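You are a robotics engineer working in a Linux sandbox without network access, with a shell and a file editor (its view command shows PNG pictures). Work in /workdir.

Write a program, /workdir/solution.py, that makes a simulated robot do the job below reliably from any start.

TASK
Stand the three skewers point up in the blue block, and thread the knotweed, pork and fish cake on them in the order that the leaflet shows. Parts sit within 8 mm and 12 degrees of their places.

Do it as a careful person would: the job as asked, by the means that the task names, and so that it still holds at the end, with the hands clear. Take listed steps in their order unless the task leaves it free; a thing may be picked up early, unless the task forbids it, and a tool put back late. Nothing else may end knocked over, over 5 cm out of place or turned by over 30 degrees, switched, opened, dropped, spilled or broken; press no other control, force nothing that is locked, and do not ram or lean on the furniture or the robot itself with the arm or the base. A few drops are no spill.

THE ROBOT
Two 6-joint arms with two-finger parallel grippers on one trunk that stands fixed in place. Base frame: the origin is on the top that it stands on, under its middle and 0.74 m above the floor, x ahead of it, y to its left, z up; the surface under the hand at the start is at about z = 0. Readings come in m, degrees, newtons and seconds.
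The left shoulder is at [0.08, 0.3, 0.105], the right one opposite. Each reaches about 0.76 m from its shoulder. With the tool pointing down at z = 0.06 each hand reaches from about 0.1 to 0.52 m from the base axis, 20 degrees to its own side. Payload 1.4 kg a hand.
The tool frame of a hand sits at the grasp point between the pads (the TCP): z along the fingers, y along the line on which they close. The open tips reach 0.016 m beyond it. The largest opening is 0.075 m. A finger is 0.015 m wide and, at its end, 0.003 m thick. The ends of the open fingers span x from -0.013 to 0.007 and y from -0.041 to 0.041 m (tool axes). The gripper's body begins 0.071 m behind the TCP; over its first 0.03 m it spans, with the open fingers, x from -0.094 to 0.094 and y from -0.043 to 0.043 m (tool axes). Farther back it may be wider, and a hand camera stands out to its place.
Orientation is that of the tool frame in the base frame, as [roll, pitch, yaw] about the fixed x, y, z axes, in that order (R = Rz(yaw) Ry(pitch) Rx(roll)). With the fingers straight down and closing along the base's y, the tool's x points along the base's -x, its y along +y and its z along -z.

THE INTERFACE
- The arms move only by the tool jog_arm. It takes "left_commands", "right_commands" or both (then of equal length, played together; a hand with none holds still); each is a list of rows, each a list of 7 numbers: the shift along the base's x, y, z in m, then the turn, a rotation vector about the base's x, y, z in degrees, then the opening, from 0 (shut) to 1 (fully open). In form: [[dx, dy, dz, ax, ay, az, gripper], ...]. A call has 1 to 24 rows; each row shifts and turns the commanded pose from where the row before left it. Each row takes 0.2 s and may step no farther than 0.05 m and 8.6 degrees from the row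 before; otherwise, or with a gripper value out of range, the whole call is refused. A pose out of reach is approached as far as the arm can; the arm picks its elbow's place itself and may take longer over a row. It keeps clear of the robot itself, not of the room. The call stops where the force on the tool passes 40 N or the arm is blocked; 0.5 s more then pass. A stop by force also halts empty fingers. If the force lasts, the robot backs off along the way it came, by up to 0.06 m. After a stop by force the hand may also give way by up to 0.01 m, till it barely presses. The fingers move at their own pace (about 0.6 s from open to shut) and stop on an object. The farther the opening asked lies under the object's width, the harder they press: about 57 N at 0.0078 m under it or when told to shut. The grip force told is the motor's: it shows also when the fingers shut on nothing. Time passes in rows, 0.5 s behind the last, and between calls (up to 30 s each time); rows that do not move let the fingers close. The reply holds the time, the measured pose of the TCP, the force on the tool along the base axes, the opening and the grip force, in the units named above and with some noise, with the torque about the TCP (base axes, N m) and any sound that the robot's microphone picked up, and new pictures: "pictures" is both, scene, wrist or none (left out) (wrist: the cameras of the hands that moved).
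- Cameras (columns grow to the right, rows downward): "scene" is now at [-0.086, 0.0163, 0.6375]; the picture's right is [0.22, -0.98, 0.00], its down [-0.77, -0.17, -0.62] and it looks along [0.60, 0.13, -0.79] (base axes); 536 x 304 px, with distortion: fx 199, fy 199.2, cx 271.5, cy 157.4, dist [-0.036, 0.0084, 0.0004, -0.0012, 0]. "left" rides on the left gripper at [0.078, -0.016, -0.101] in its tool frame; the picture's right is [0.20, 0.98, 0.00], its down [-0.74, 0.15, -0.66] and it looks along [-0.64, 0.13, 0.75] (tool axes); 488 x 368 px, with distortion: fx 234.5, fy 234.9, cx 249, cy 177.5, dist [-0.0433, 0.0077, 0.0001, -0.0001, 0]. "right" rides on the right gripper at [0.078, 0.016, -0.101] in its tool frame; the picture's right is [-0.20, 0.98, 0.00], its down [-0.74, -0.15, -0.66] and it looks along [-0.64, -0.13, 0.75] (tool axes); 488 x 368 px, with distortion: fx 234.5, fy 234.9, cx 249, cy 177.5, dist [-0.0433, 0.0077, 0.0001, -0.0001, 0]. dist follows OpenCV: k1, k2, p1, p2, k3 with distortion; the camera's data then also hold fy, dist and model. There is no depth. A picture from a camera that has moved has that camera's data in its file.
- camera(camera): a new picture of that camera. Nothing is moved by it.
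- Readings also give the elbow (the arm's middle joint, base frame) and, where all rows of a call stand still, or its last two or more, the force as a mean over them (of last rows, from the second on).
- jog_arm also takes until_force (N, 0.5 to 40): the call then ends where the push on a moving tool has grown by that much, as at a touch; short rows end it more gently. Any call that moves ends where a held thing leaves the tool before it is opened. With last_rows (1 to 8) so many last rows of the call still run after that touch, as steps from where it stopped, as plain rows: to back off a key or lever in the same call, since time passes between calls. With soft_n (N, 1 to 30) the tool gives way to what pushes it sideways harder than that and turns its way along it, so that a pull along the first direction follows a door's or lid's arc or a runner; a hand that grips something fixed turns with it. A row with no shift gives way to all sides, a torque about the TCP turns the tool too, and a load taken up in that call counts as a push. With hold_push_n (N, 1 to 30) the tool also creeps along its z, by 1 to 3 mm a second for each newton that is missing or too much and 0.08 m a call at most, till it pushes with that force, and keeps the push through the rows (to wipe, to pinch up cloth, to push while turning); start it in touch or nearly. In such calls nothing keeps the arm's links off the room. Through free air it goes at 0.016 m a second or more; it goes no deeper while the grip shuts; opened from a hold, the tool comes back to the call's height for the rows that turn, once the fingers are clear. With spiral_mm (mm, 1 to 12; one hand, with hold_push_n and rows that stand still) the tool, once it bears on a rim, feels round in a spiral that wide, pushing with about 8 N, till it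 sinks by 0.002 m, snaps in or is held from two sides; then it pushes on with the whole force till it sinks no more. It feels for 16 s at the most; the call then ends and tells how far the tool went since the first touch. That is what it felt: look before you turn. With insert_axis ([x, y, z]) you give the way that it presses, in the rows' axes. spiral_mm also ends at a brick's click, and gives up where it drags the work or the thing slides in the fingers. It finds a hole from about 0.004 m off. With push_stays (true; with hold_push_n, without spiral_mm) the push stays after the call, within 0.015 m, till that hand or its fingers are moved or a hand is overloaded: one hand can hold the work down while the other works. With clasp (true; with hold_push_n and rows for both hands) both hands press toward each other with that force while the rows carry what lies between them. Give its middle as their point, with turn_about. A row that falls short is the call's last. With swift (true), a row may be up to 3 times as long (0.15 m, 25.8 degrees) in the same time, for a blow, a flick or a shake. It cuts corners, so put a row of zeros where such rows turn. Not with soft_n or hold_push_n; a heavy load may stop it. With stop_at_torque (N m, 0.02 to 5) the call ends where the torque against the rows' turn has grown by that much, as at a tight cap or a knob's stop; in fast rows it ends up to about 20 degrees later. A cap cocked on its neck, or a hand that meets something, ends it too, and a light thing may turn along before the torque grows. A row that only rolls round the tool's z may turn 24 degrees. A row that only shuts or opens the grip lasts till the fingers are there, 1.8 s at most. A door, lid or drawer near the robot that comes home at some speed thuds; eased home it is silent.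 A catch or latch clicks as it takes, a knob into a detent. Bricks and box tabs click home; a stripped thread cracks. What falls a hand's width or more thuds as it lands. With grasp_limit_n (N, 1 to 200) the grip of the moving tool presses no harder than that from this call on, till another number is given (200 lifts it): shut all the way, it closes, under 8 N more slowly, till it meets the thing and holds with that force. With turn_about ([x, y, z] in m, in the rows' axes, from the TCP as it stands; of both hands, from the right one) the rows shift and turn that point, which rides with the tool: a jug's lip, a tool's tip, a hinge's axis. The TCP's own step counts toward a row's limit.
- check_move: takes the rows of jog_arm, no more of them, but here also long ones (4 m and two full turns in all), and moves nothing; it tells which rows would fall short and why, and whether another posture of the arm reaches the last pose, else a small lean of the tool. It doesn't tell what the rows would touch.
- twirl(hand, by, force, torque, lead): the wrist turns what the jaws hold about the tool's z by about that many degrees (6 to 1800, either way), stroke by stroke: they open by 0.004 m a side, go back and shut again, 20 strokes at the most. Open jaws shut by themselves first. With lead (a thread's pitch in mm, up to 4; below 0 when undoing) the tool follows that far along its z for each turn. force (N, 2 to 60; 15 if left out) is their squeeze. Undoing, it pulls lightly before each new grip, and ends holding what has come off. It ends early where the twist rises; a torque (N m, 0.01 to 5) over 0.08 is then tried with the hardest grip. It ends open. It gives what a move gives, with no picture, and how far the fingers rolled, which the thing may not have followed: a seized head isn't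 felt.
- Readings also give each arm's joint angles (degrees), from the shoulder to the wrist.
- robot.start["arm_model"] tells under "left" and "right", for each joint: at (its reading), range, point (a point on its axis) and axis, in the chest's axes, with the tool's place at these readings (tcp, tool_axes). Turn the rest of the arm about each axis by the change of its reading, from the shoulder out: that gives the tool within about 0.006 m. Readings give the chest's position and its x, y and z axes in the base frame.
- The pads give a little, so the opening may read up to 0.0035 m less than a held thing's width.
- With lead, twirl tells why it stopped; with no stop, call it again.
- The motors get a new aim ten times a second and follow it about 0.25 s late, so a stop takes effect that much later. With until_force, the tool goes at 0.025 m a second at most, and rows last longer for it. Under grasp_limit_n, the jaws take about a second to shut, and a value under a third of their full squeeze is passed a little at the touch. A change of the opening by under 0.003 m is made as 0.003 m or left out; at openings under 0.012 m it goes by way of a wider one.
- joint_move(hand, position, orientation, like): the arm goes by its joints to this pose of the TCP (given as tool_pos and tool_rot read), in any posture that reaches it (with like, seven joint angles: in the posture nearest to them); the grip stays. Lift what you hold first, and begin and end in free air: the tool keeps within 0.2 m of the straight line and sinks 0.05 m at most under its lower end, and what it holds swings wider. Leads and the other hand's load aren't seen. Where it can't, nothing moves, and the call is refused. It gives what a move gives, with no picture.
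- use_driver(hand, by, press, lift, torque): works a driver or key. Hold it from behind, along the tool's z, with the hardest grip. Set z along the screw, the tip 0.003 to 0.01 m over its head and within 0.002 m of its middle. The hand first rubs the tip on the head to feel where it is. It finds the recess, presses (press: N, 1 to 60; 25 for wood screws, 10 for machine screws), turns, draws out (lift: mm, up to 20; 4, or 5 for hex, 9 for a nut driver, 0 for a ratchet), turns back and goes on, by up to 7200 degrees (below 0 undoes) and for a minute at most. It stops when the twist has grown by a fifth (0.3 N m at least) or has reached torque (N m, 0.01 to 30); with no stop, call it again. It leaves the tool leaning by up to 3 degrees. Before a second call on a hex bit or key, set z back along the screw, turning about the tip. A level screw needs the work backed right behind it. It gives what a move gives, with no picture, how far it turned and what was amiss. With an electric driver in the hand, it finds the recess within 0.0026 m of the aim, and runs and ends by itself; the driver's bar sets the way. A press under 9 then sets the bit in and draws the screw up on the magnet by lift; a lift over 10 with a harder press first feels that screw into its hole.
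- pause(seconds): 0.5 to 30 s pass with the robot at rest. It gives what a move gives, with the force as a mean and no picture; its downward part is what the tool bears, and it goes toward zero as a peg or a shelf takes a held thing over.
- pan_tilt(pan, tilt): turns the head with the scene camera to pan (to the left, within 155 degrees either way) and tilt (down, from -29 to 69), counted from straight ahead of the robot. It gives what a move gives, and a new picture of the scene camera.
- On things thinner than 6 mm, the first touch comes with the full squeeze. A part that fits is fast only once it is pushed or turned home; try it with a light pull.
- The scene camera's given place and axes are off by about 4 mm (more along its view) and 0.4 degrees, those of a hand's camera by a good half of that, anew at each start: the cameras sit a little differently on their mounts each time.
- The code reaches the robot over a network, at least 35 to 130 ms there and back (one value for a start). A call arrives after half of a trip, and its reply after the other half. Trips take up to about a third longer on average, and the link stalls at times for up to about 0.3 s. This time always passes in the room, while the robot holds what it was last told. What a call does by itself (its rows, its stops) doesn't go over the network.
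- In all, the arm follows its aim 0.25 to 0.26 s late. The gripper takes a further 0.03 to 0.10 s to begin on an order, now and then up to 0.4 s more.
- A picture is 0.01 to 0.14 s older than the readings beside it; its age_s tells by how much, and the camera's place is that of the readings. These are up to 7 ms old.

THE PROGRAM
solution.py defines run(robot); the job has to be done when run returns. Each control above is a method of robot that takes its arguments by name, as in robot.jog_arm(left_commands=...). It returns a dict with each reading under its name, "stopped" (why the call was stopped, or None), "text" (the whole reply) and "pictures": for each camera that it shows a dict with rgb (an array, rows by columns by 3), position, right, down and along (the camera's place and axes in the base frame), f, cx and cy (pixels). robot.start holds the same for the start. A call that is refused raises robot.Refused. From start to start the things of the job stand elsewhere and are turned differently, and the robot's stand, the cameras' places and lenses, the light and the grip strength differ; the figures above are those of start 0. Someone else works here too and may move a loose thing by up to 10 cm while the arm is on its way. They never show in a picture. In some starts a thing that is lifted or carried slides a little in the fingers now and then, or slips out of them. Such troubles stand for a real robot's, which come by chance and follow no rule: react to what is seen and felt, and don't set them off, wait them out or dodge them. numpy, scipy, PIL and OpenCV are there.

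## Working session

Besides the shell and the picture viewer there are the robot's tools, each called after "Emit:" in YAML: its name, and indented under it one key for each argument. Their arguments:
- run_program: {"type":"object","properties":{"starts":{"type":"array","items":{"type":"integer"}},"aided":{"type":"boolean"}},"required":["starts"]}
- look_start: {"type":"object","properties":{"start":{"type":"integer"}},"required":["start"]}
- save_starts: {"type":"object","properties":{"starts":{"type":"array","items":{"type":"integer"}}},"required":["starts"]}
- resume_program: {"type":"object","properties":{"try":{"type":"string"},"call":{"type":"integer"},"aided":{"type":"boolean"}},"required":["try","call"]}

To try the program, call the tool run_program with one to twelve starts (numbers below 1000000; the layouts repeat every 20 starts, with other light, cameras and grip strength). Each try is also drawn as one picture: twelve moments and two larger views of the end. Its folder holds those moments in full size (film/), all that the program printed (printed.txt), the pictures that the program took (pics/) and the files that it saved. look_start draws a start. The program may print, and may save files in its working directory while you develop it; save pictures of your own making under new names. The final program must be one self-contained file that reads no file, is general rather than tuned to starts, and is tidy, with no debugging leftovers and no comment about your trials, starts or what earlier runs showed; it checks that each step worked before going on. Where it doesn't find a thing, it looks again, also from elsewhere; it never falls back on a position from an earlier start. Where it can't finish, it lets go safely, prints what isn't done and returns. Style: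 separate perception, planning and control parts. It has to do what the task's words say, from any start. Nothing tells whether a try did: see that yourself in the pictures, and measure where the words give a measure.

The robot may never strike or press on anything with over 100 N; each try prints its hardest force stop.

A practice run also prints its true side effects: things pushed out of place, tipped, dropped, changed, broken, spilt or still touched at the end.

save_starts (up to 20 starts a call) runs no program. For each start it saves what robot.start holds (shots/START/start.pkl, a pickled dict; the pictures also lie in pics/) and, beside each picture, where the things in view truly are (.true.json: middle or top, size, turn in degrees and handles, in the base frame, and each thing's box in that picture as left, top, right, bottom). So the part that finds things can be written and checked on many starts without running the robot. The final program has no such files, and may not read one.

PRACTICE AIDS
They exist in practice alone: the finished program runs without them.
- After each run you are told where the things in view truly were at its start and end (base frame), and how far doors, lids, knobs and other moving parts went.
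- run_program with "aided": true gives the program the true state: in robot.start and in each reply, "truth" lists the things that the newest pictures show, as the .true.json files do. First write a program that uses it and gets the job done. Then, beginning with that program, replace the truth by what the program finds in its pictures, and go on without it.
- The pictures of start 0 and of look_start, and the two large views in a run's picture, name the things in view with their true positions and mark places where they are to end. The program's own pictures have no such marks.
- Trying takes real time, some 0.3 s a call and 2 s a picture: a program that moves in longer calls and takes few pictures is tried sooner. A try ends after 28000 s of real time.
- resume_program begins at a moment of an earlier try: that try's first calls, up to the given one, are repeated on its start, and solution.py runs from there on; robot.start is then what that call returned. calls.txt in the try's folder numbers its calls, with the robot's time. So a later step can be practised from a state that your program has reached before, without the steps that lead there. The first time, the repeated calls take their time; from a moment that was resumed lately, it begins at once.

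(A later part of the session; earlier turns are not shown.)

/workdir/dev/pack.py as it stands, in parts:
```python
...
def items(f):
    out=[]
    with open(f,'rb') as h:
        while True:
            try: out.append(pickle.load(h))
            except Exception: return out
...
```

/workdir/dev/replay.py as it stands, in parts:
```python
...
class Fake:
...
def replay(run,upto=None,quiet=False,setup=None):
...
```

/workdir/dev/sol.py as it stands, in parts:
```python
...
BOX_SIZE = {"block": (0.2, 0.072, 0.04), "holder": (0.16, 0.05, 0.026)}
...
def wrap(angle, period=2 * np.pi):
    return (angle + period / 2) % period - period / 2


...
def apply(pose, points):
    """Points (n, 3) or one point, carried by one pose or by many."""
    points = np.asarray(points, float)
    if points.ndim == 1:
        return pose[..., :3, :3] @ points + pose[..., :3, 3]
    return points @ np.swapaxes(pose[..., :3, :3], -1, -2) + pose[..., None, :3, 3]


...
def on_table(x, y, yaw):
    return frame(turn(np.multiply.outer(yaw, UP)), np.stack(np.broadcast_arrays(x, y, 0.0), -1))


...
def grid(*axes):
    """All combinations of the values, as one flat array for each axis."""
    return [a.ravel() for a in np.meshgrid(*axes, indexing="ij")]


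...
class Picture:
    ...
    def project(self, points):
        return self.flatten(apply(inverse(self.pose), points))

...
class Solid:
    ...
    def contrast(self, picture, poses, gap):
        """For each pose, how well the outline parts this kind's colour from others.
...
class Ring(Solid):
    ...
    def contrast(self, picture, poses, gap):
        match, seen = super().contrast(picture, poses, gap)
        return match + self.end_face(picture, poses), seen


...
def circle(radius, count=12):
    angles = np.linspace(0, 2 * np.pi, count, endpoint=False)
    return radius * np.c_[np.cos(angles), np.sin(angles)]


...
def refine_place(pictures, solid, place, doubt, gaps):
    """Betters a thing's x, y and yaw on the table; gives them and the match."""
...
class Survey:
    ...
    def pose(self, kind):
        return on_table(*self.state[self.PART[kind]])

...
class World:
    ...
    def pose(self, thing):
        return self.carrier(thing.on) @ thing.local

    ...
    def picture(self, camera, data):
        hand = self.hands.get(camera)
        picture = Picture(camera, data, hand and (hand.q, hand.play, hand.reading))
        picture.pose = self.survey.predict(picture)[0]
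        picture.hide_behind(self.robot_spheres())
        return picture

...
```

View /workdir/tmp/ends036.png

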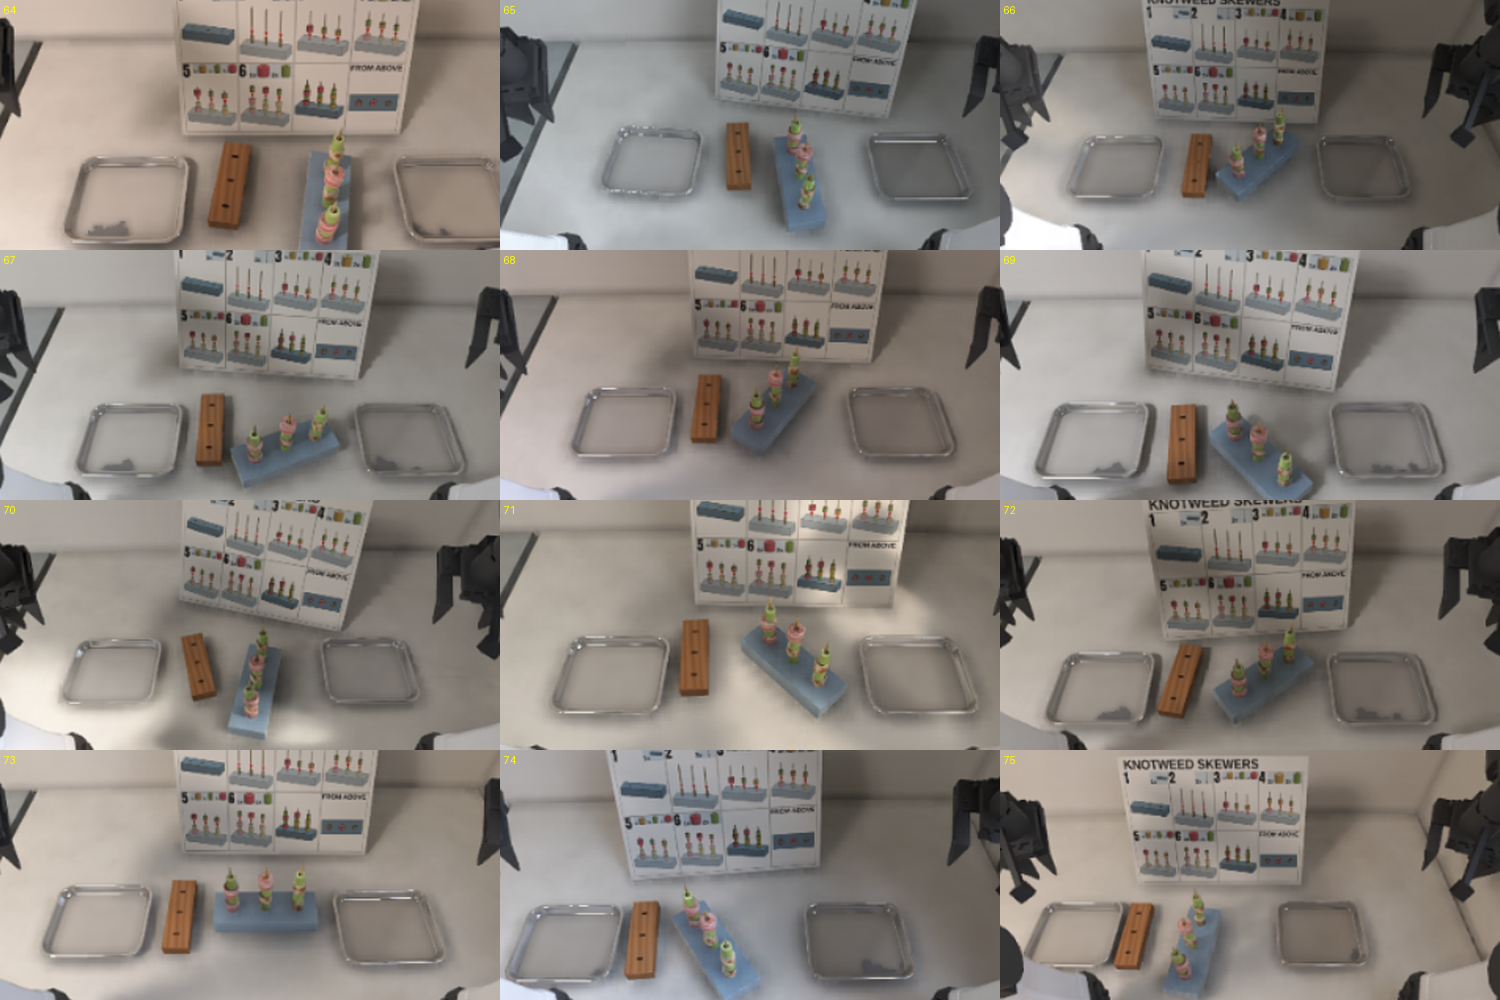

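View /workdir/tmp/last036.png

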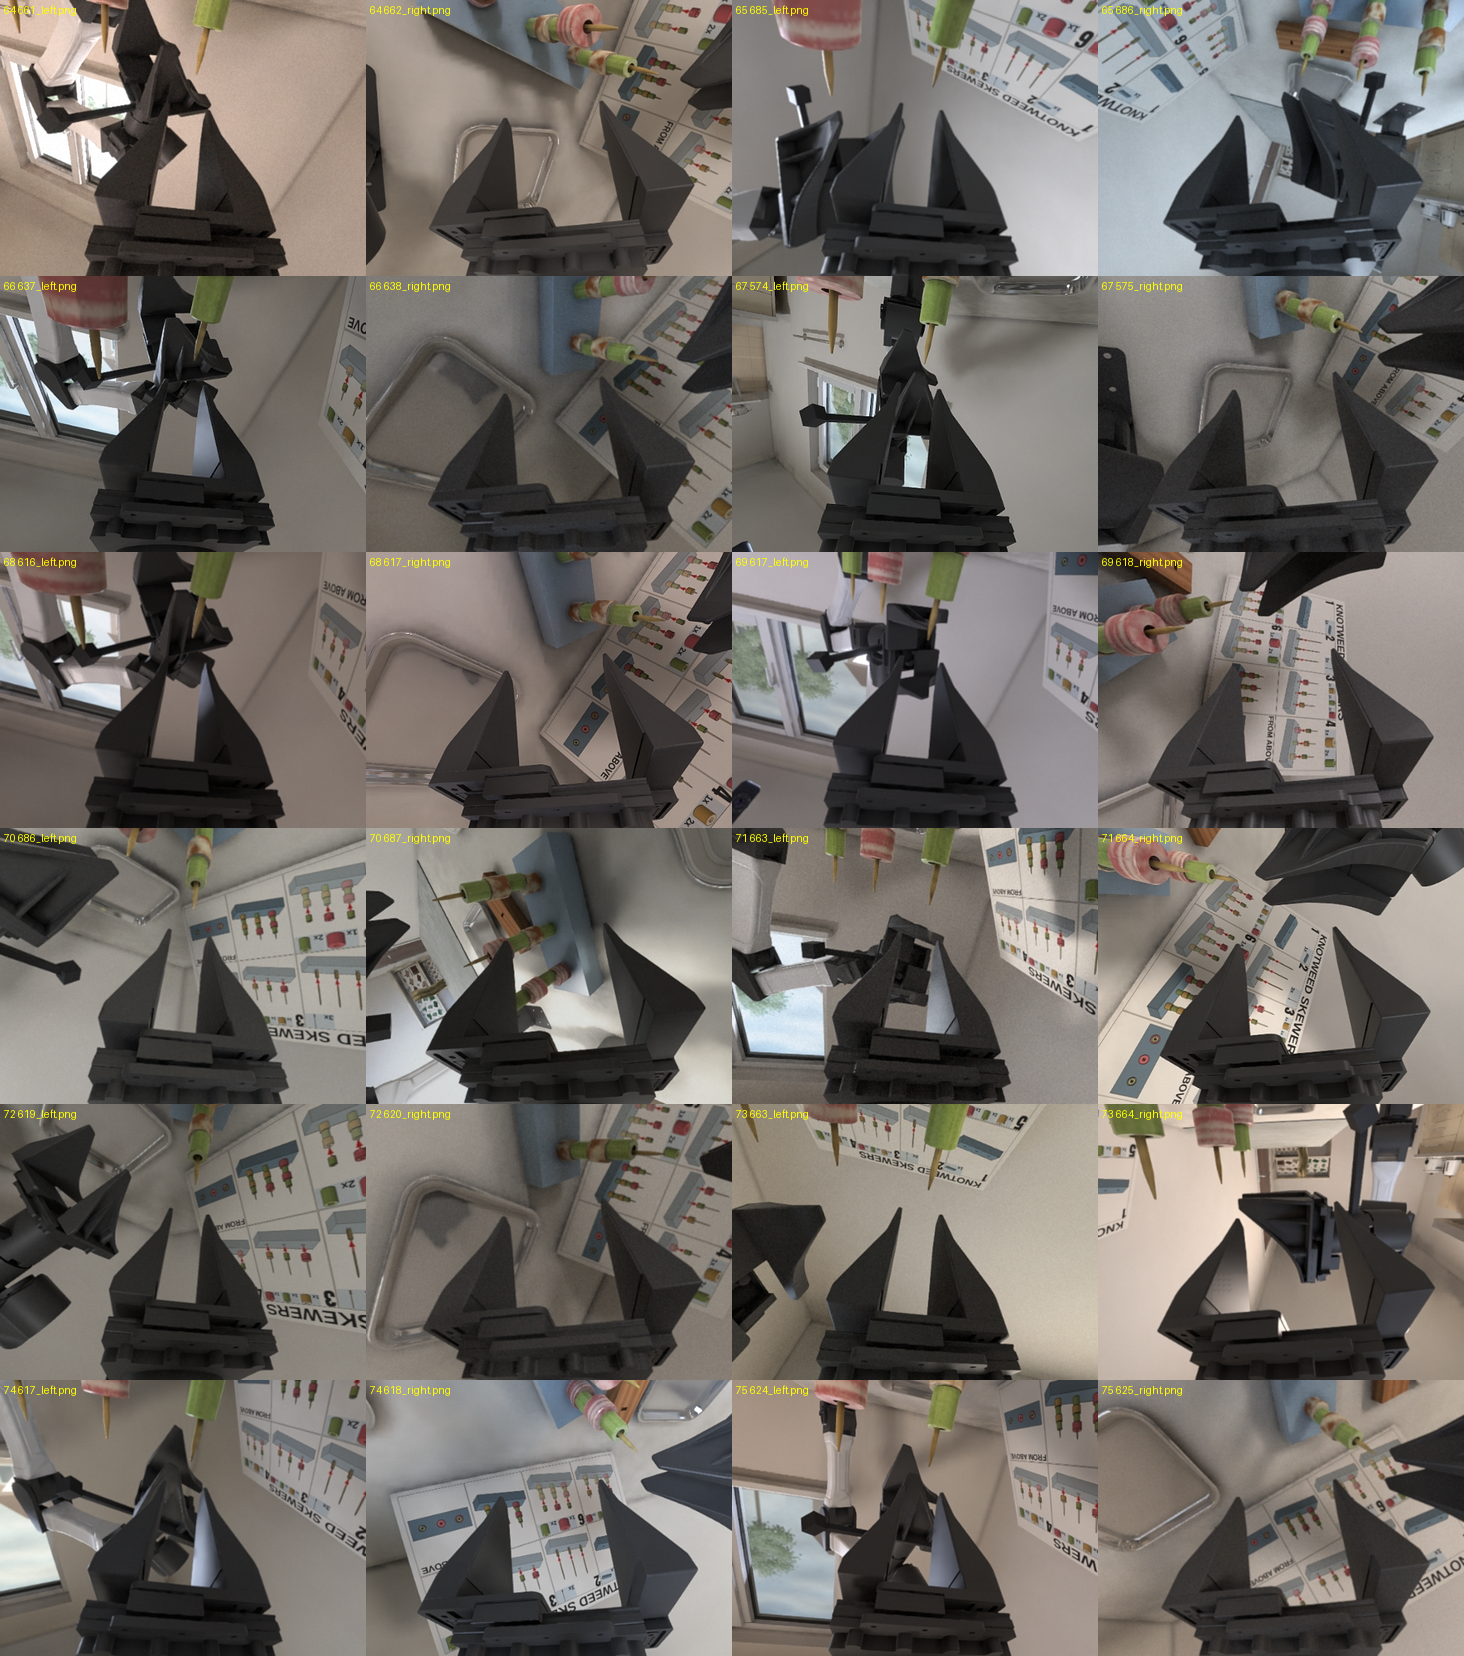

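```bash
cd /workdir; ls runs/035_start55 | head -20; grep -n -i "setback\|astray" runs/035_start55/notes.txt runs/035_start55/printed.txt | cut -c1-220 | head; echo; awk '$0 ~ /pan_tilt/' runs/036_start75/calls.txt runs/035_start55/calls.txt; echo; cat dev/src/20_world.py
```

```text
calls.txt
film
film.png
fits.pkl
log.pkl
notes.txt
pics
printed.txt
solution.py
runs/035_start55/notes.txt:42:[168]   astray right ['holder']
runs/035_start55/notes.txt:43:[168] PRINT Setback: the holder is not where it was.
runs/035_start55/printed.txt:1:[168] Setback: the holder is not where it was.

1 1.4 s pan_tilt
4 8.4 s pan_tilt
154 274.9 s pan_tilt
163 301.5 s pan_tilt
1 1.2 s pan_tilt
4 8.5 s pan_tilt
172 306.6 s pan_tilt

HEAP_KINDS = ("knotweed", "pork")
GOOD_MATCH, POOR_MATCH = 0.48, 0.3


@dataclass(eq=False)
class Thing:
    """A skewer or a ring, with its pose on what carries it: the table, a box or a hand.

    In a hand, seat is its pose as the fingers took it, and source the tool's pose then.
    """
    kind: str
    on: str
    local: np.ndarray
    match: float = 1.0
    seat: np.ndarray = None
    source: np.ndarray = None

    def extent(self):
        """The two ends of its axis in its own frame, and a radius that holds it."""
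        if self.kind == "skewer":
            return np.outer([0, SKEWER_LENGTH + 0.003], UP), 0.0035
        radius, height = RING_SIZE[self.kind]
        return np.outer([-height / 2, height / 2], UP), radius


@dataclass(eq=False)
class Stack:
    """A slot of the block: what the leaflet wants on it, and what is there.

    It is unsure while one more ring may have got on to it unseen.
    """
    wanted: list
    skewer: Thing = None
    rings: list = field(default_factory=list)
    unsure: bool = False

    def top(self):
        """How far up the skewer, from its foot, the next ring will rest."""
        return (BOX_SIZE["block"][2] - SLOT_FLOOR["block"]
                + sum(RING_SIZE[ring.kind][1] for ring in self.rings))


def in_slot(box, index):
    """The two poses on a box that a skewer can have in a slot."""
    quarter = np.pi / 2 * (box == "holder")
    spots = on_table((index - 1) * SLOT_PITCH[box], 0, quarter + np.array([0, np.pi]))
    return shifted(spots, UP * SLOT_FLOOR[box])


def slot_of(skewer):
    return round(skewer.local[0, 3] / SLOT_PITCH[skewer.on]) + 1


def upright(skewer):
    """The pose on its box of a standing skewer, without its lean."""
    poses = in_slot(skewer.on, slot_of(skewer))
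    return poses[(poses[:, :3, 0] @ skewer.local[:3, 0]).argmax()]


def seated(kind, local):
    """A thing's pose in the tool frame once the pads have squared it up between them."""
    axis, across = unit(local[:3, 2] * [1, 0, 1]), np.array([0.0, 1, 0])
    if kind != "skewer":
        return frame(np.c_[np.cross(across, axis), across, axis], local[:3, 3] * [1, 0, 1])
    pad = frame(origin=apply(local, UP * apply(inverse(local), PAD)))
    twist = np.r_[np.cross(local[:3, 2], axis), -pad[1, 3] * across]
    return nudged(pad, twist) @ inverse(pad) @ local


class World:
    """What is known of the table, kept up to date from pictures."""

    def __init__(self, hands):
        self.hands = hands
        self.survey = Survey({side: hand.model for side, hand in hands.items()})
        self.card, self.trays, self.things, self.stacks = None, {}, [], []

    # The books

    def other(self, hand):
        return self.hands[SIDES[1 - SIDES.index(hand.side)]]

    def carrier(self, name):
        if name in SIDES:
            return self.hands[name].pose
        return self.survey.pose(name) if name in BOXES else np.eye(4)

    def pose(self, thing):
        return self.carrier(thing.on) @ thing.local

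    def put(self, thing, on, pose):
        thing.on, thing.local = on, inverse(self.carrier(on)) @ pose

    def held(self, hand):
        return next((thing for thing in self.things if thing.on == hand.side), None)

    def loose(self, *kinds):
        return [t for t in self.things if t.kind in kinds and t.on in ("table", "holder")]

    def supply(self, kind):
        """The loose rings of a kind that are still needed, the surest first."""
        needed = sum(stack.wanted[len(stack.rings):].count(kind) for stack in self.stacks)
        return sorted(self.loose(kind), key=lambda ring: -ring.match)[:needed]

    def free_slots(self, box):
        taken = [slot_of(t) for t in self.things if t.kind == "skewer" and t.on == box]
        return [slot for slot in range(SKEWERS) if slot not in taken]

    def lacks_skewer(self):
        return sum(thing.kind == "skewer" for thing in self.things) < SKEWERS

    def ground(self):
        """Points on which a loose ring could rest: the table and the tops of the boxes."""
        spots = table_spots(0.003, FLOOR)
        for kind, (x, y, z) in BOX_SIZE.items():
            local = apply(inverse(self.carrier(kind)), spots)
            outside = (abs(local[:, :2]) - [x / 2, y / 2]).max(1)
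            spots[outside < 0, 2] = z
            spots = spots[(outside < -0.002) | (outside > 0.007)]
        for thing in self.things:
            if thing.on in BOXES:
                spots = spots[length(spots[:, :2] - self.pose(thing)[:2, 3]) > 0.013]
        return spots

    # What hides what

    def thing_spheres(self, without=()):
        """The leaflet, the boxes and the rings, as far as they hide what is behind them."""
        width, height = CARD_SIZE
        sheet = filled((-width / 2, -0.01, -0.03), (width / 2, height, 0), 0.016)
        found = [carried(self.card @ CARD_FACE, sheet)]
        for kind, (x, y, z) in BOX_SIZE.items():
            box = filled((-x / 2, -y / 2, 0), (x / 2, y / 2, z), 0.012)
            found.append(carried(self.carrier(kind), box))
        for thing in self.things:
            if thing.kind != "skewer" and thing.on not in without:
                ends, radius = thing.extent()
                found.append(rod(*apply(self.pose(thing), ends / 4), radius, 2))
        return np.vstack(found)

    def placed_spheres(self):
        """All of each thing that is in a hand or on a box, so that it is not found once more."""
        found = [np.zeros((0, 4))]
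        for thing in self.things:
            if thing.on != "table":
                ends, radius = thing.extent()
                count = int(length(ends[1] - ends[0]) / radius) + 2
                found.append(rod(*apply(self.pose(thing), 0.9 * ends), 1.1 * radius, count))
        return np.vstack(found)

    def robot_spheres(self, without=None):
        found = []
        for hand in self.hands.values():
            if hand is not without:
                tool, points, _ = hand.model.forward(hand.q, hand.play)
                found.append(carried(tool, hand_spheres(hand.side, round(hand.opening, 3))))
                found.append(link_spheres(points))
        return np.vstack(found)

    def spheres(self, without=None):
        return np.vstack([self.robot_spheres(without), self.thing_spheres()])

    # The large things

    def picture(self, camera, data):
        hand = self.hands.get(camera)
        picture = Picture(camera, data, hand and (hand.q, hand.play, hand.reading))
        picture.pose = self.survey.predict(picture)[0]
        picture.hide_behind(self.robot_spheres())
        return picture

    def track(self, picture):
        """Takes a picture into the survey; gives the boxes that are not where they were."""
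        astray = self.survey.add(picture, self.spheres)
        picture.hide_behind(self.spheres())
        return astray

    def find_box(self, picture, kind):
        """Looks all over the table for a box; tells whether it had moved."""
        place, match = find_on_table(picture, BOXES[kind], np.arange(0, np.pi, 10 * DEG))
        if match < 0.25:
            raise Setback(f"the {kind} is not in sight")
        known = place_of(self.carrier(kind))
        place[2] = known[2] + wrap(place[2] - known[2], np.pi)
        if length((place - known) * [1, 1, 0.1]) > 0.008:
            self.survey.loosen(kind, 0.5 * Survey.UNKNOWN_PLACE, place)
            return True
        self.survey.loosen(kind, 0.2 * Survey.UNKNOWN_PLACE)
        return False

    def find_card(self, picture):
        place, match = find_on_table(picture, BLUE_PRINT, DEG * np.arange(-32, 33, 4))
        if match < 0.15:
            raise Setback("the leaflet is not in sight")
        if self.card is None or length(place[:2] - self.card[:2, 3]) > 0.015:
            self.card = on_table(*place)

    def read_card(self, picture):
        """Betters the leaflet's place from a near picture, and reads it."""
        picture.hide_behind(self.robot_spheres())
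        place, match = refine_place([picture], BLUE_PRINT, place_of(self.card),
                                    [0.012, 0.012, 3 * DEG], (8, 6, 4, 3, 2, 1.5, 1.5))
        if match > 0.2:
            self.card = on_table(*place)
        return read_leaflet(picture, self.card)

    def holder_match(self, picture):
        """How well the holder fits a picture, standing about where it stood."""
        pose = self.carrier("holder")
        return max(match_of([picture], BOXES["holder"], pose),
                   fit([picture], BOXES["holder"], pose, pose, [0, 0, DEG, 0.0015, 0.0015, 0])[1])

    # The small things

    def note_rings(self, picture):
        """Brings the loose rings up to date with a picture."""
        picture.hide_behind(np.vstack([self.spheres(), self.placed_spheres()]))
        unseen = self.loose(*RING_SIZE)
        for pose, match, kind in find_rings(picture, self.ground()):
            ring = next((r for r in unseen if length((r.local - pose)[:3, 3]) < 0.01), None)
            if match > GOOD_MATCH and ring is None:
                self.things.append(Thing(kind, "table", pose, match))
            elif match > GOOD_MATCH:
                unseen.remove(ring)
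                alike = kind == ring.kind and is_standing(pose) == is_standing(ring.local)
                if alike or match > refine_ring(picture, ring.kind, ring.local)[1] + 0.08:
                    ring.kind, ring.local, ring.match = kind, pose, (match + ring.match) / 2
        for ring in unseen:
            in_view = SOLIDS[ring.kind].share_seen(picture, ring.local) > 0.9
            if in_view and picture.is_near(ring.local[:3, 3]):
                ring.match = min(ring.match, refine_ring(picture, ring.kind, ring.local)[1])
                if ring.match < POOR_MATCH:
                    self.things.remove(ring)

    def lying_skewer(self, picture):
        """A skewer that lies about in a picture, or None."""
        picture.hide_behind(np.vstack([self.spheres(), self.placed_spheres()]))
        pose, match = find_lying_skewer(picture)
        return Thing("skewer", "table", pose) if match > 0.4 else None

    def note_lying(self, pictures, skewer):
        """Books a lying skewer, which may point either way, if the pictures show it."""
        middle = frame(origin=UP * SKEWER_LENGTH / 2)
        centre, solid = skewer.local @ middle, SOLIDS["skewer"]
        doubt = np.array([8 * DEG, 2 * DEG, 10 * DEG, 0.002, 0.008, 0.008])
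        fits = []
        for spin in (0, np.pi):
            pose = centre @ frame(turn([0, spin, 0])) @ inverse(middle)
            pose = fit(pictures, solid, pose, centre, doubt, (6, 5, 4, 3, 3, 2, 2))[0]
            fits.append(fit(pictures, solid, pose, centre, 0.3 * doubt))
        skewer.local, match = max(fits, key=lambda entry: entry[1])
        if match > GOOD_MATCH:
            self.things.append(skewer)
        return match > GOOD_MATCH

    def note_standing(self, pictures, skewer):
        """Betters how a skewer leans in its slot; gives the match."""
        lean = twist_between(upright(skewer), skewer.local)
        start = self.carrier(skewer.on) @ nudged(upright(skewer), 0.7 * lean)
        low = next((stack.top() for stack in self.stacks if stack.skewer is skewer), 0.03)
        pivot = frame(origin=apply(start, 0.015 * UP))
        pose, match = fit(pictures, Skewer(low + 0.002), start, pivot,
                          [1.3 * DEG, 1.3 * DEG, 0, 0.0004, 0.0004, 0.0007])
        if match > POOR_MATCH:
            self.put(skewer, skewer.on, pose)
        return match

    def note_planted(self, pictures, box, local):
        """Books a skewer in a slot if the pictures show it there."""
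        skewer = Thing("skewer", box, local)
        if self.note_standing(pictures, skewer) < GOOD_MATCH:
            return False
        self.things.append(skewer)
        if box == "block":
            self.stacks[slot_of(skewer)].skewer = skewer
        return True

    def note_held(self, pictures, hand):
        """Betters how a thing sits in the fingers, where it may have slid; gives the match.

        The first picture is that of the hand's own camera.
        """
        thing, tool = self.held(hand), pictures[0].pose @ inverse(hand.model.lens(hand.lens))
        if thing.kind == "skewer":
            solid, pivot = SOLIDS["skewer"], tool @ frame(origin=PAD)
        else:
            solid = Ring(thing.kind, hand.opening + 0.0007)
            pivot = tool @ frame(origin=thing.seat[:3, 3])
        doubt = np.array([0.7 * DEG, 2.2 * DEG, 0.7 * DEG, 0.0015, 0.0006, 0.0015])
        pose, match = fit(pictures, solid, tool @ thing.seat, pivot, doubt)
        if match < 0.7:
            wider = doubt * [2, 5, 2, 3, 1.5, 4]
            slid = fit(pictures, solid, pose, pivot, wider, (5, 4, 3, 3, 2, 2))[0]
            slid, better = fit(pictures, solid, slid, pivot, doubt)
            if better > max(match + 0.08, 0.4):
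                pose, match, thing.seat = slid, better, seated(thing.kind, inverse(tool) @ slid)
        thing.match = match
        if match > POOR_MATCH:
            self.put(thing, hand.side, pose)
        return match

    def note_twist(self, pictures, skewer):
        """Betters how far a held skewer has rolled between the pads."""
        roll = on_table(0, 0, paddle_twist(pictures, self.pose(skewer)))
        skewer.seat, skewer.local = skewer.seat @ roll, skewer.local @ roll

    def note_threaded(self, pictures, stack, least):
        """Books the next ring of a stack if the pictures show it there with some least match."""
        kind = stack.wanted[len(stack.rings)]
        pose = self.pose(stack.skewer) @ frame(origin=UP * (stack.top() + RING_SIZE[kind][1] / 2))
        pose, match = fit(pictures, SOLIDS[kind], pose, pose, [DEG, DEG, 0, 0.0015, 0.0015, 0.0007],
                          (2, 1.5, 1, 1))
        if match > least:
            stack.rings.append(Thing(kind, "block", inverse(self.carrier("block")) @ pose))
            self.things.append(stack.rings[-1])
            stack.unsure = False
        return match > least
```

```bash
cd /workdir; sed -n 22,56p runs/035_start55/notes.txt | cut -c1-200; sed -n 138,166p runs/036_start75/calls.txt | tr '\n' ';'; echo; ls runs/036_start75/pics | grep png | awk -F_ '$1>150 && $1<215' | tr '\n' ' '; sed -n '/^class Survey/,/^def /p' dev/src/10_vision.py; cat dev/pp.py
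```

```text
[110]   stand m 0.73 tip [ 43.8  -0.1 155.6]
[116]   grasped 0.0027 54.5
[118]   holder m 0.79
[120]   holder m 0.72
[124]   watcher [357.7 105.7 114.3] tilt 36 az 102 dist 239 worker tilt 15 az -109 down to 118
[126]   held skewer m 0.60 tool [ 22.7  -0.5 105.1] ang -15.2 block [ 1.1 -0.6 67.7] lean [-0.1 -0.2] spin 0.2 F [-0.4, 0.1, 0.2] op 0.0027 53.5
[126]   twist to 5.3
[132]   held skewer m 0.51 tool [ 21.7  -0.9 106.4] ang -14.5 block [-1.1 -0.8 46.9] lean [0.2 1. ] spin -0.1 F [-0.8, 0.0, -0.8] op 0.0027 53.6
[138]   held skewer m 0.52 tool [ 22.   -0.8 104.9] ang -14.8 block [-0.   0.4 45.2] lean [-0.1 -0.3] spin -0.1 F [0.3, -0.4, 0.3] op 0.0027 54.4
[141]   held skewer m 0.51 tool [ 21.5  -0.7 104.7] ang -14.4 block [-0.5  0.8 40.9] lean [-1.   0.5] spin -0.0 F [0.2, 0.5, 7.8] op 0.0027 54.0
[141]   SPIRAL
[142] STOP stopped in row 4 (left hand): it sank and bears again, or is held from two sides; the commanded pose is now the measured one
[144]   held skewer m 0.39 tool [ 21.1  -1.9 105.6] ang -14.1 block [-1.1 -0.5  9.5] lean [-0.   1.2] spin -1.0 F [-0.3, -0.3, 0.0] op 0.0027 53.6
[149]   stand m 0.69 tip [  0.1   0.4 157.5]
[149] PICK left skewer [249.3 278.2   6. ] tilt 15 az 8 rating 0.0316 open 0.026 m 1.00
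[153]   stand m 0.74 tip [ -5.9  -0.7 155.7]
[158]   grasped 0.0027 53.9
[160]   holder m 0.82
[162]   holder m 0.84
[166]   watcher [300.6 105.8 221.8] tilt 85 az -166 dist 314 worker tilt 15 az -89 down to 118
[168]   astray right ['holder']
[168] PRINT Setback: the holder is not where it was.
[168] TAKE STOCK
[174]   watcher [ 98.4 -31.7 128.2] tilt 51 az 3 dist 309 worker tilt 15 az -89 down to 118
[176]   held skewer m 0.56 tool [ 21.3  -0.8 105.4] ang -12.9 block [-60.1  -3.3  65.1] lean [-0.   1.8] spin 0.3 F [0.9, 0.0, 0.9] op 0.0027 54.0
[176]   twist to 0.8
[182]   held skewer m 0.54 tool [ 21.9  -2.2 104.1] ang -14.0 block [-63.9   0.2  49.3] lean [ 0.6 -0.8] spin -0.1 F [-0.3, 0.3, 0.9] op 0.0027 54.2
[188]   held skewer m 0.49 tool [ 21.7  -1.6 105.7] ang -14.2 block [-60.6  -1.1  41.6] lean [-0.3 -0.2] spin -0.2 F [-0.8, 0.4, -0.7] op 0.0027 53.6
[194]   held skewer m 0.50 tool [ 20.8  -1.6 105.8] ang -12.8 block [-60.9   0.2  44.6] lean [-0.3  0.9] spin 0.5 F [0.5, 1.3, -2.0] op 0.0027 53.8
[200]   held skewer m 0.51 tool [ 20.8  -1.1 104.9] ang -13.1 block [-63.1   0.9  45. ] lean [ 0.1 -0.7] spin 0.3 F [-0.6, 0.2, -0.5] op 0.0027 53.8
[204]   held skewer m 0.48 tool [ 21.7  -1.3 104.5] ang -13.7 block [-62.4   0.6  44.3] lean [ 0.7 -0.6] spin -0.2 F [1.4, -0.9, 1.2] op 0.0027 53.7
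[207]   held skewer m 0.48 tool [ 20.2  -1.6 106.1] ang -11.9 block [-62.1  -0.4  39.7] lean [-0.2  2.1] spin -0.2 F [-0.9, 1.5, 9.5] op 0.0027 54.2
[207]   SPIRAL
[210]   held skewer m 0.49 tool [ 20.8  -2.2 105.7] ang -13.7 block [-61.1  -0.9  39.9] lean [-0.2  2. ] spin -0.7 F [-0.8, 0.4, 7.4] op 0.0027 54.2
[214]   held skewer m 0.53 tool [ 23.   -1.3 103.8] ang -14.6 block [-63.    3.5  50.7] lean [-0.4 -1.2] spin -0.0 F [-0.9, -0.1, -0.8] op 0.0027 53.9
138 241.3 s jog_arm;139 242.3 s jog_arm;140 243.5 s jog_arm;141 244.5 s jog_arm;142 244.6 s camera;143 246.9 s jog_arm;144 246.9 s camera;145 249.3 s jog_arm;146 253.7 s jog_arm;147 259.5 s jog_arm;148 261.7 s jog_arm;149 261.8 s camera;150 262.1 s camera;151 267.8 s jog_arm;152 269.6 s jog_arm;153 273.8 s jog_arm;154 274.9 s pan_tilt;155 280.8 s jog_arm;156 286.6 s jog_arm;157 288.4 s jog_arm;158 288.5 s camera;159 288.7 s camera;160 294.3 s jog_arm;161 296.1 s jog_arm;162 300.4 s jog_arm;163 301.5 s pan_tilt;164 307.3 s jog_arm;165 312.4 s jog_arm;166 312.5 s camera;
151_left.png 152_right.png 156_left.png 157_right.png 161_left.png 170_left.png 173_left.png 179_left.png 180_right.png 184_scene.png 188_left.png 189_right.png 194_scene.png 197_left.png 198_right.png 204_left.png 205_right.png 210_left.png 211_right.png 213_left.png 214_right.png class Survey:
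    """One estimate of the arms' errors, the head camera's, and where block and holder stand.

    Each picture adds the edges of the two boxes. They are solved for together until settle()
    folds them into the prior.
    """

    PART = {"left": slice(0, 30), "right": slice(30, 60), "scene": slice(60, 66),
            "block": slice(66, 69), "holder": slice(69, 72)}
    UNKNOWN_PLACE = np.array([0.01, 0.01, 4 * DEG])

    def __init__(self, models):
        self.models = models
        self.prior = np.r_[ArmModel.USUAL, ArmModel.USUAL, np.zeros(12)]
        self.prior_spread = np.diag(np.r_[ArmModel.SPREAD, ArmModel.SPREAD, [0.4 * DEG] * 3,
                                          [0.004] * 3, self.UNKNOWN_PLACE, self.UNKNOWN_PLACE] ** 2)
        self.state, self.spread, self.sights = self.prior.copy(), self.prior_spread.copy(), {}
        for side, model in models.items():
            model.errors = self.state[self.PART[side]]

    def pose(self, kind):
        return on_table(*self.state[self.PART[kind]])

    def settle(self):
        self.prior, self.prior_spread, self.sights = self.state.copy(), self.spread.copy(), {}

    def loosen(self, kind, doubt, place=None):
        """Allows for a box having moved, to a given place or by a little."""
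        part = self.PART[kind]
        if place is not None:
            self.state[part] = place
        self.spread[part, part] += np.diag(np.square(doubt))
        self.settle()

    def predict(self, picture):
        """The pose of a picture's camera, and the twist that each unknown gives it."""
        part, effect = self.PART[picture.camera], np.zeros((6, len(self.state)))
        if picture.posture is None:
            pose, effect[:, part] = nudged(picture.given, self.state[part]), np.eye(6)
        else:
            q, play, reading = picture.posture
            pose, effect[:, part] = self.models[picture.camera].camera(
                q, play, inverse(reading) @ picture.given)
        return pose, effect

    def equations(self, picture, found, noise):
        """A picture's normal equations, over the unknowns and then its own jitter."""
        pose, effect = self.predict(picture)
        jitter = self.sights[picture][1]
        picture.pose = nudged(pose, jitter)
        size = len(self.state)
        matrix = np.diag(np.r_[np.zeros(size), picture.jitter ** -2])
        vector = np.r_[np.zeros(size), jitter * picture.jitter ** -2]
        for kind, edges in found.items():
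            box = self.pose(kind)
            distances, points, gradients = edges.misfit(picture, box)
            own = -np.c_[np.cross(points - picture.eye, gradients), gradients]
            rows = np.c_[own @ effect, own]
            rows[:, self.PART[kind]] = np.c_[gradients[:, :2],
                                             np.cross(points - box[:3, 3], gradients)[:, 2]]
            weights = edges.weights / (noise ** 2 + distances ** 2)
            matrix += rows.T @ (rows * weights[:, None])
            vector += rows.T @ (weights * distances)
        return matrix, vector

    def solve(self, noise=0.6, rounds=2):
        size, trust = len(self.state), np.linalg.inv(self.prior_spread)
        for _ in range(rounds):
            matrix, vector, rests = trust.copy(), trust @ (self.state - self.prior), []
            for picture, (found, _) in self.sights.items():
                m, v = self.equations(picture, found, noise)
                rest = np.linalg.solve(m[size:, size:], np.c_[m[size:, :size], v[size:]])
                matrix += m[:size, :size] - m[:size, size:] @ rest[:, :-1]
                vector += v[:size] - m[:size, size:] @ rest[:, -1]
                rests.append(rest)
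            self.spread = np.linalg.inv(matrix)
            step = -self.spread @ vector
            self.state += step
            for (picture, (_, jitter)), rest in zip(self.sights.items(), rests):
                jitter -= rest @ np.r_[step, 1]
                picture.pose = nudged(self.predict(picture)[0], jitter)

    def lock_on(self, picture):
        """Where the boxes seem to stand, searched as far as the estimate leaves them open."""
        effect, poses = self.predict(picture)[1], {}
        for kind, solid in BOXES.items():
            box = poses[kind] = self.pose(kind)
            relative = -effect
            relative[3:] -= np.cross(effect[:3].T, box[:3, 3] - picture.eye).T
            relative[[3, 4, 2], self.PART[kind]] = np.eye(3)
            spread = np.linalg.cholesky(relative @ self.spread @ relative.T
                                        + np.diag(picture.jitter ** 2))
            if length(spread[3:].ravel()) > 0.002:
                poses[kind] = nudged(box, search(
                    lambda twists, gap: solid.contrast(picture, nudged(box, twists), gap)[0],
                    spread, (7, 5, 4, 3, 2), 200))
        return poses

    def add(self, picture, hiding):
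        """Takes a picture in, given what may hide the boxes; names those that have moved."""
        before = self.state.copy(), self.spread.copy()
        poses, found = self.lock_on(picture), {}
        self.sights[picture] = found, np.zeros(6)
        for kind, solid in BOXES.items():
            match, seen = solid.contrast(picture, poses[kind][None], 3)
            if seen > 0.2 and match > 0.25 * seen:
                found[kind] = solid.edges(picture, poses[kind], 5)
        for noise in (20, 4, 1.5):
            self.solve(noise, 1)
        picture.hide_behind(hiding())
        for reach in (4, 2.5, 2):
            for kind in found:
                found[kind] = BOXES[kind].edges(picture, self.pose(kind), reach)
            self.solve(max(reach / 4, 0.6))
        astray = [kind for kind, solid in BOXES.items()
                  if is_elsewhere(picture, solid, self.state[self.PART[kind]])]
        if astray:
            del self.sights[picture]
            self.state[:], self.spread = before
            picture.pose = self.predict(picture)[0]
        return [kind for kind in astray if picture.is_near(self.pose(kind)[:3, 3])
                and BOXES[kind].share_seen(picture, self.pose(kind)) > 0.5]

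"""pp.py RUN calls... : pictures from a run's pics folder by call number (hand pictures flipped)"""
import sys,glob,cv2,numpy as np,json
sys.path.insert(0,'/workdir/dev')
from mont import mont
def index(run):
    d=f'/workdir/runs/{run}'
    calls=[l.split() for l in open(d+'/calls.txt')]
    cs=[int(c[0]) for c in calls if c[3] in('camera','pan_tilt')]
    fs=sorted((f for f in glob.glob(d+'/pics/*.png') if not f.split('/')[-1].startswith('000')),key=lambda f:int(f.split('/')[-1].split('_')[0]))
    assert len(cs)==len(fs),(len(cs),len(fs))
    return dict(zip(cs,fs)),{int(c[0]):(float(c[1]),c[3]) for c in calls}
if __name__=='__main__':
  ims=[];crop=False;cols=4;sc=.8
  for arg in sys.argv[1:]:
    if arg=='c': crop=True;sc=1.1;continue
    if arg[0]=='x': cols,sc=int(arg[1]),float(arg[3:]);continue
    if '_' in arg: run=arg;I,_=index(run);continue
    a,_,b=arg.partition('-')
    for i in range(int(a),int(b or a)+1):
        if i in I:
            f=I[i];im=cv2.imread(f);c=f.split('_')[-1][:-4]
            if c!='scene':
                im=im[::-1,::-1]
                if crop: im=im[110:,70:420]
            im=im.copy();cv2.putText(im,f'{run[-2:]} {i} {c}',(3,18),0,.6,(0,255,255),2);ims.append(im)
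  mont(ims,'/workdir/tmp/m.png',cols,sc)
```

```bash
cd /workdir; sed -n '/^def is_elsewhere/,/^def /p' dev/src/10_vision.py; python3 dev/pp.py x3,1.1 036_start75 149 150 158 159 166 035_start55 168; cat dev/replay.py | head -60
```

```text
def is_elsewhere(picture, solid, place):
    """Whether a large thing is missing from a picture, or fits much better in another place."""
    (match,), (seen,) = solid.contrast(picture, on_table(*place)[None], 2)
    if seen < 0.25:
        return False
    other, better = refine_place([picture], solid, place, [0.015, 0.015, 5 * DEG], (8, 6, 4, 3, 2))
    apart = length((other - place) * [1, 1, 0.1]) > 0.005
    return match < 0.12 * seen or (apart and better > 1.4 * match + 0.08)


def drawn_rings(card):
"""Replays a run's log through the current code (as far as the calls agree)."""
import sys,pickle,glob,os,time
os.environ['OPENBLAS_NUM_THREADS']='1'
sys.path.insert(0,'/workdir/dev')
import numpy as np
class End(BaseException): pass
class Fake:
    class Refused(Exception): pass
    def __init__(s,run,upto=None,strict=False):
        d=glob.glob(f'/workdir/runs/{run}*')[0];s.start,s.log=pickle.load(open(d+'/log.pkl','rb'));s.i=0;s.upto=upto or len(s.log);s.dir=d
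    def __getattr__(s,n):
        def f(**a):
            if s.i>=s.upto: raise End('end')
            m,b,r=s.log[s.i]
            if m!=n or set(a)!=set(b) or (n=='camera' and a!=b): raise End(f'diverged at {s.i+1}: {n} {list(a)} vs {m} {list(b)}')
            s.i+=1;return r
        return f
def replay(run,upto=None,quiet=False,setup=None):
    import wrap,sol
    fk=Fake(run,upto);wrap.F=open(os.devnull,'w') if quiet else sys.stdout;wrap.REC=wrap.Rec(fk)
    if not getattr(wrap,'done',0): wrap.install();wrap.done=1;sol.print=lambda *a:wrap.note('PRINT',*a)
    if setup: setup(wrap,sol)
    try: sol.run(wrap.REC)
    except End as e: print(e)
    except Exception:
        import traceback;print(traceback.format_exc()[-900:])
    return wrap.JOB,fk
if __name__=='__main__':
    replay(sys.argv[1],int(sys.argv[2]) if len(sys.argv)>2 else None)
```

View /workdir/tmp/m.png

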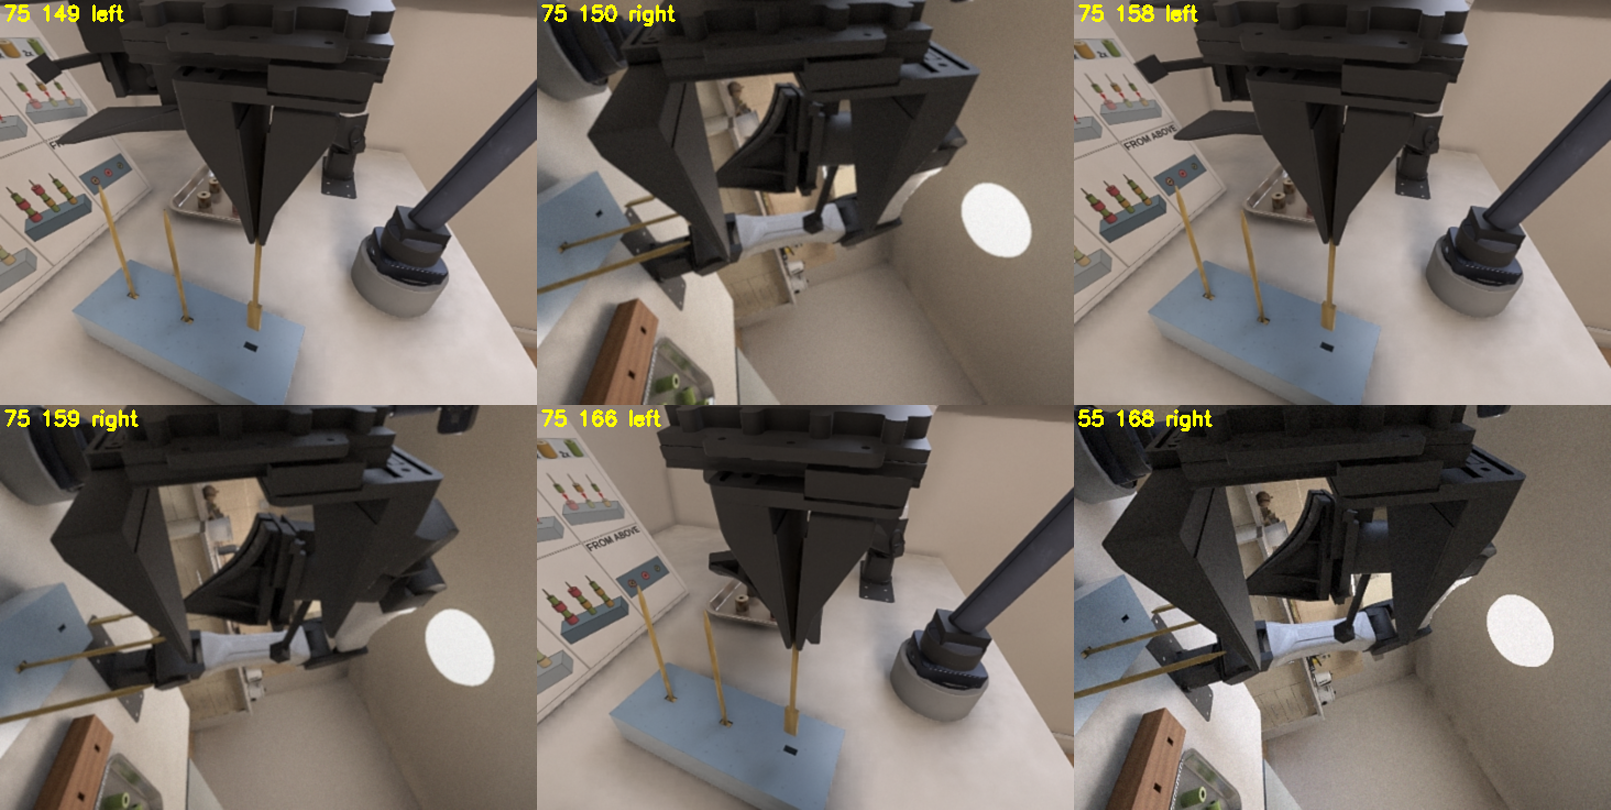

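```bash
cd /workdir/tmp; export OPENBLAS_NUM_THREADS=1; cat > r55.py <<'E'
import sys;sys.path.insert(0,'/workdir/dev')
import numpy as np,cv2,pickle
from replay import replay
np.set_printoptions(precision=3,suppress=True)
def setup(wrap,sol):
    old=sol.is_elsewhere
    def f(picture,solid,place):
        r=old(picture,solid,place)
        if wrap.REC.robot.i>=167 if hasattr(wrap.REC,'robot') else r:
            (m,),(seen,)=solid.contrast(picture,sol.on_table(*place)[None],2)
            o,b=sol.refine_place([picture],solid,place,[0.015,0.015,5*sol.DEG],(8,6,4,3,2))
            print('ELSE',picture.camera,r,'match %.2f seen %.2f better %.2f'%(m,seen,b),place,o)
            if r:
                im=cv2.cvtColor(np.asarray(fk0().log[167][2]['pictures']['right']['rgb']),cv2.COLOR_RGB2BGR)
                im=cv2.resize(im,None,fx=2,fy=2)
                for kind,(x,y,z) in sol.BOX_SIZE.items():
                    c=np.stack(sol.grid([-x/2,x/2],[-y/2,y/2],[0,z]),-1)
                    for pl,col in ((wrap.JOB.world.survey.pose(kind),(0,255,255)),)+(((sol.on_table(*o),(0,0,255)),) if kind=='holder' else ()):
                        for a in range(8):
                            for b_ in range(a):
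                                if bin(a^b_).count('1')==1:
                                    p=picture.project(sol.apply(pl,np.linspace(c[a],c[b_],30)))
                                    p=p[0] if isinstance(p,tuple) else p
                                    for u in p:
                                        if np.isfinite(u).all() and abs(u).max()<2000: cv2.circle(im,(int(2*u[0]+1),int(2*u[1]+1)),1,col,-1)
                cv2.imwrite('/workdir/tmp/m.png',im[::-1,::-1])
        return r
    sol.is_elsewhere=f
import functools
@functools.cache
def fk0():
    from replay import Fake
    return Fake('035_start55')
replay('035_start55',168,True,setup)
E
time python3 r55.py 2>&1 | tail -12
```

```text
                            ~~~~~~~~~~~~~~~~~~~^^^^^^^^^^^^^^^^^^^
  File "/workdir/dev/wrap.py", line 27, in f
    if after: after(r,*a,**k)
              ~~~~~^^^^^^^^^^
  File "/workdir/dev/wrap.py", line 37, in standing_after
    keep('stand',pics,'skewer',w.pose(sk),m);note('  stand m %.2f'%m,'tip',apply(sk.local,[0,0,.15])*1000)
    ~~~~^^^^^^^^^^^^^^^^^^^^^^^^^^^^^^^^^^^^
  File "/workdir/dev/wrap.py", line 31, in keep
    pickle.dump((len(REC.log),tag,[(p.camera,np.clip(p.rgb,0,255).astype(np.uint8),p.pose,p.focus,p.centre,p.cover.astype(np.float16)) for p in pics],solid,pose,m),FITS);FITS.flush()
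    ~~~~~~~~~~~^^^^^^^^^^^^^^^^^^^^^^^^^^^^^^^^^^^^^^^^^^^^^^^^^^^^^^^^^^^^^^^^^^^^^^^^^^^^^^^^^^^^^^^^^^^^^^^^^^^^^^^^^^^^^^^^^^^^^^^^^^^^^^^^^^^^^^^^^^^^^^^^^^^^^^^^^^
TypeError: file must have a 'write' attribute

real	0m17.834s
user	0m17.192s
sys	0m0.529s
```

```bash
cd /workdir/tmp; export OPENBLAS_NUM_THREADS=1; sed -n 1,32p ../dev/wrap.py | cut -c1-170; sed -i 's/^def setup(wrap,sol):/def setup(wrap,sol):\n    wrap.FITS=open("\/dev\/null","wb")/; s/if wrap.REC.robot.i>=167 if hasattr(wrap.REC,.robot.) else r:/if len(wrap.REC.log)>=167:/' r55.py; time python3 r55.py 2>&1 | tail -12
```

```text
"""Development wrapper: logs calls, fits and steps."""
import resource,sys,pickle,time,traceback,os,gzip
sys.path.insert(0,'/workdir/dev')
import sol
from sol import *
np.set_printoptions(precision=1,suppress=True,linewidth=200)
class Rec:
    def __init__(s,robot): s.robot=robot;s.start=robot.start;s.Refused=robot.Refused;s.log=[];s.t=0;s.pics=0;s.out=open('log.stream','wb');pickle.dump(robot.start,s.out)
    def __getattr__(s,n):
        def f(**a):
            t=time.time();r=getattr(s.robot,n)(**a);s.t+=time.time()-t;s.log.append((n,a,{k:v for k,v in r.items() if k!='pictures'}));s.pics+=len(r.get('pictures',()));p
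            if r.get('stopped'): note('STOP',r['stopped'])
            for l in r.get('text','').split('\n'):
                if 'out of reach' in l or 'sound' in l or 'heard' in l: note('TEXT',l[:200])
            return r
        return f
F=None;REC=None;JOB=None;FITS=[]
def note(*a):
    print(f'[{len(REC.log)}]',*a,file=F,flush=True)
def mm(T): return np.r_[T[:3,3]*1000]
def hook(cls,name,after=None,before=None):
    old=getattr(cls,name,None)
    if old is None: return
    def f(*a,**k):
        if before: before(*a,**k)
        r=old(*a,**k)
        if after: after(r,*a,**k)
        return r
    setattr(cls,name,f)
def keep(tag,pics,solid,pose,m):
    pickle.dump((len(REC.log),tag,[(p.camera,np.clip(p.rgb,0,255).astype(np.uint8),p.pose,p.focus,p.centre,p.cover.astype(np.float16)) for p in pics],solid,pose,m),FITS);
def tl(T): return 'tilt %.0f az %.0f'%(np.degrees(np.arccos(np.clip(-T[2,2],-1,1))),np.degrees(heading(-T[:3,0])))
ELSE left False match 0.46 seen 0.85 better 0.49 [ 0.2  0.1 -0.2] [ 0.2  0.1 -0.1]
ELSE left False match 0.00 seen 0.00 better 0.00 [ 0.2  0.3 -0. ] [ 0.2  0.3 -0. ]
ELSE right False match 0.10 seen 0.40 better 0.10 [ 0.2  0.1 -0.2] [ 0.2  0.1 -0.1]
ELSE right True match 0.00 seen 0.52 better 0.03 [ 0.2  0.3 -0. ] [ 0.2  0.3 -0.1]
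end
real	0m42.615s
user	0m41.771s
sys	0m0.541s
```

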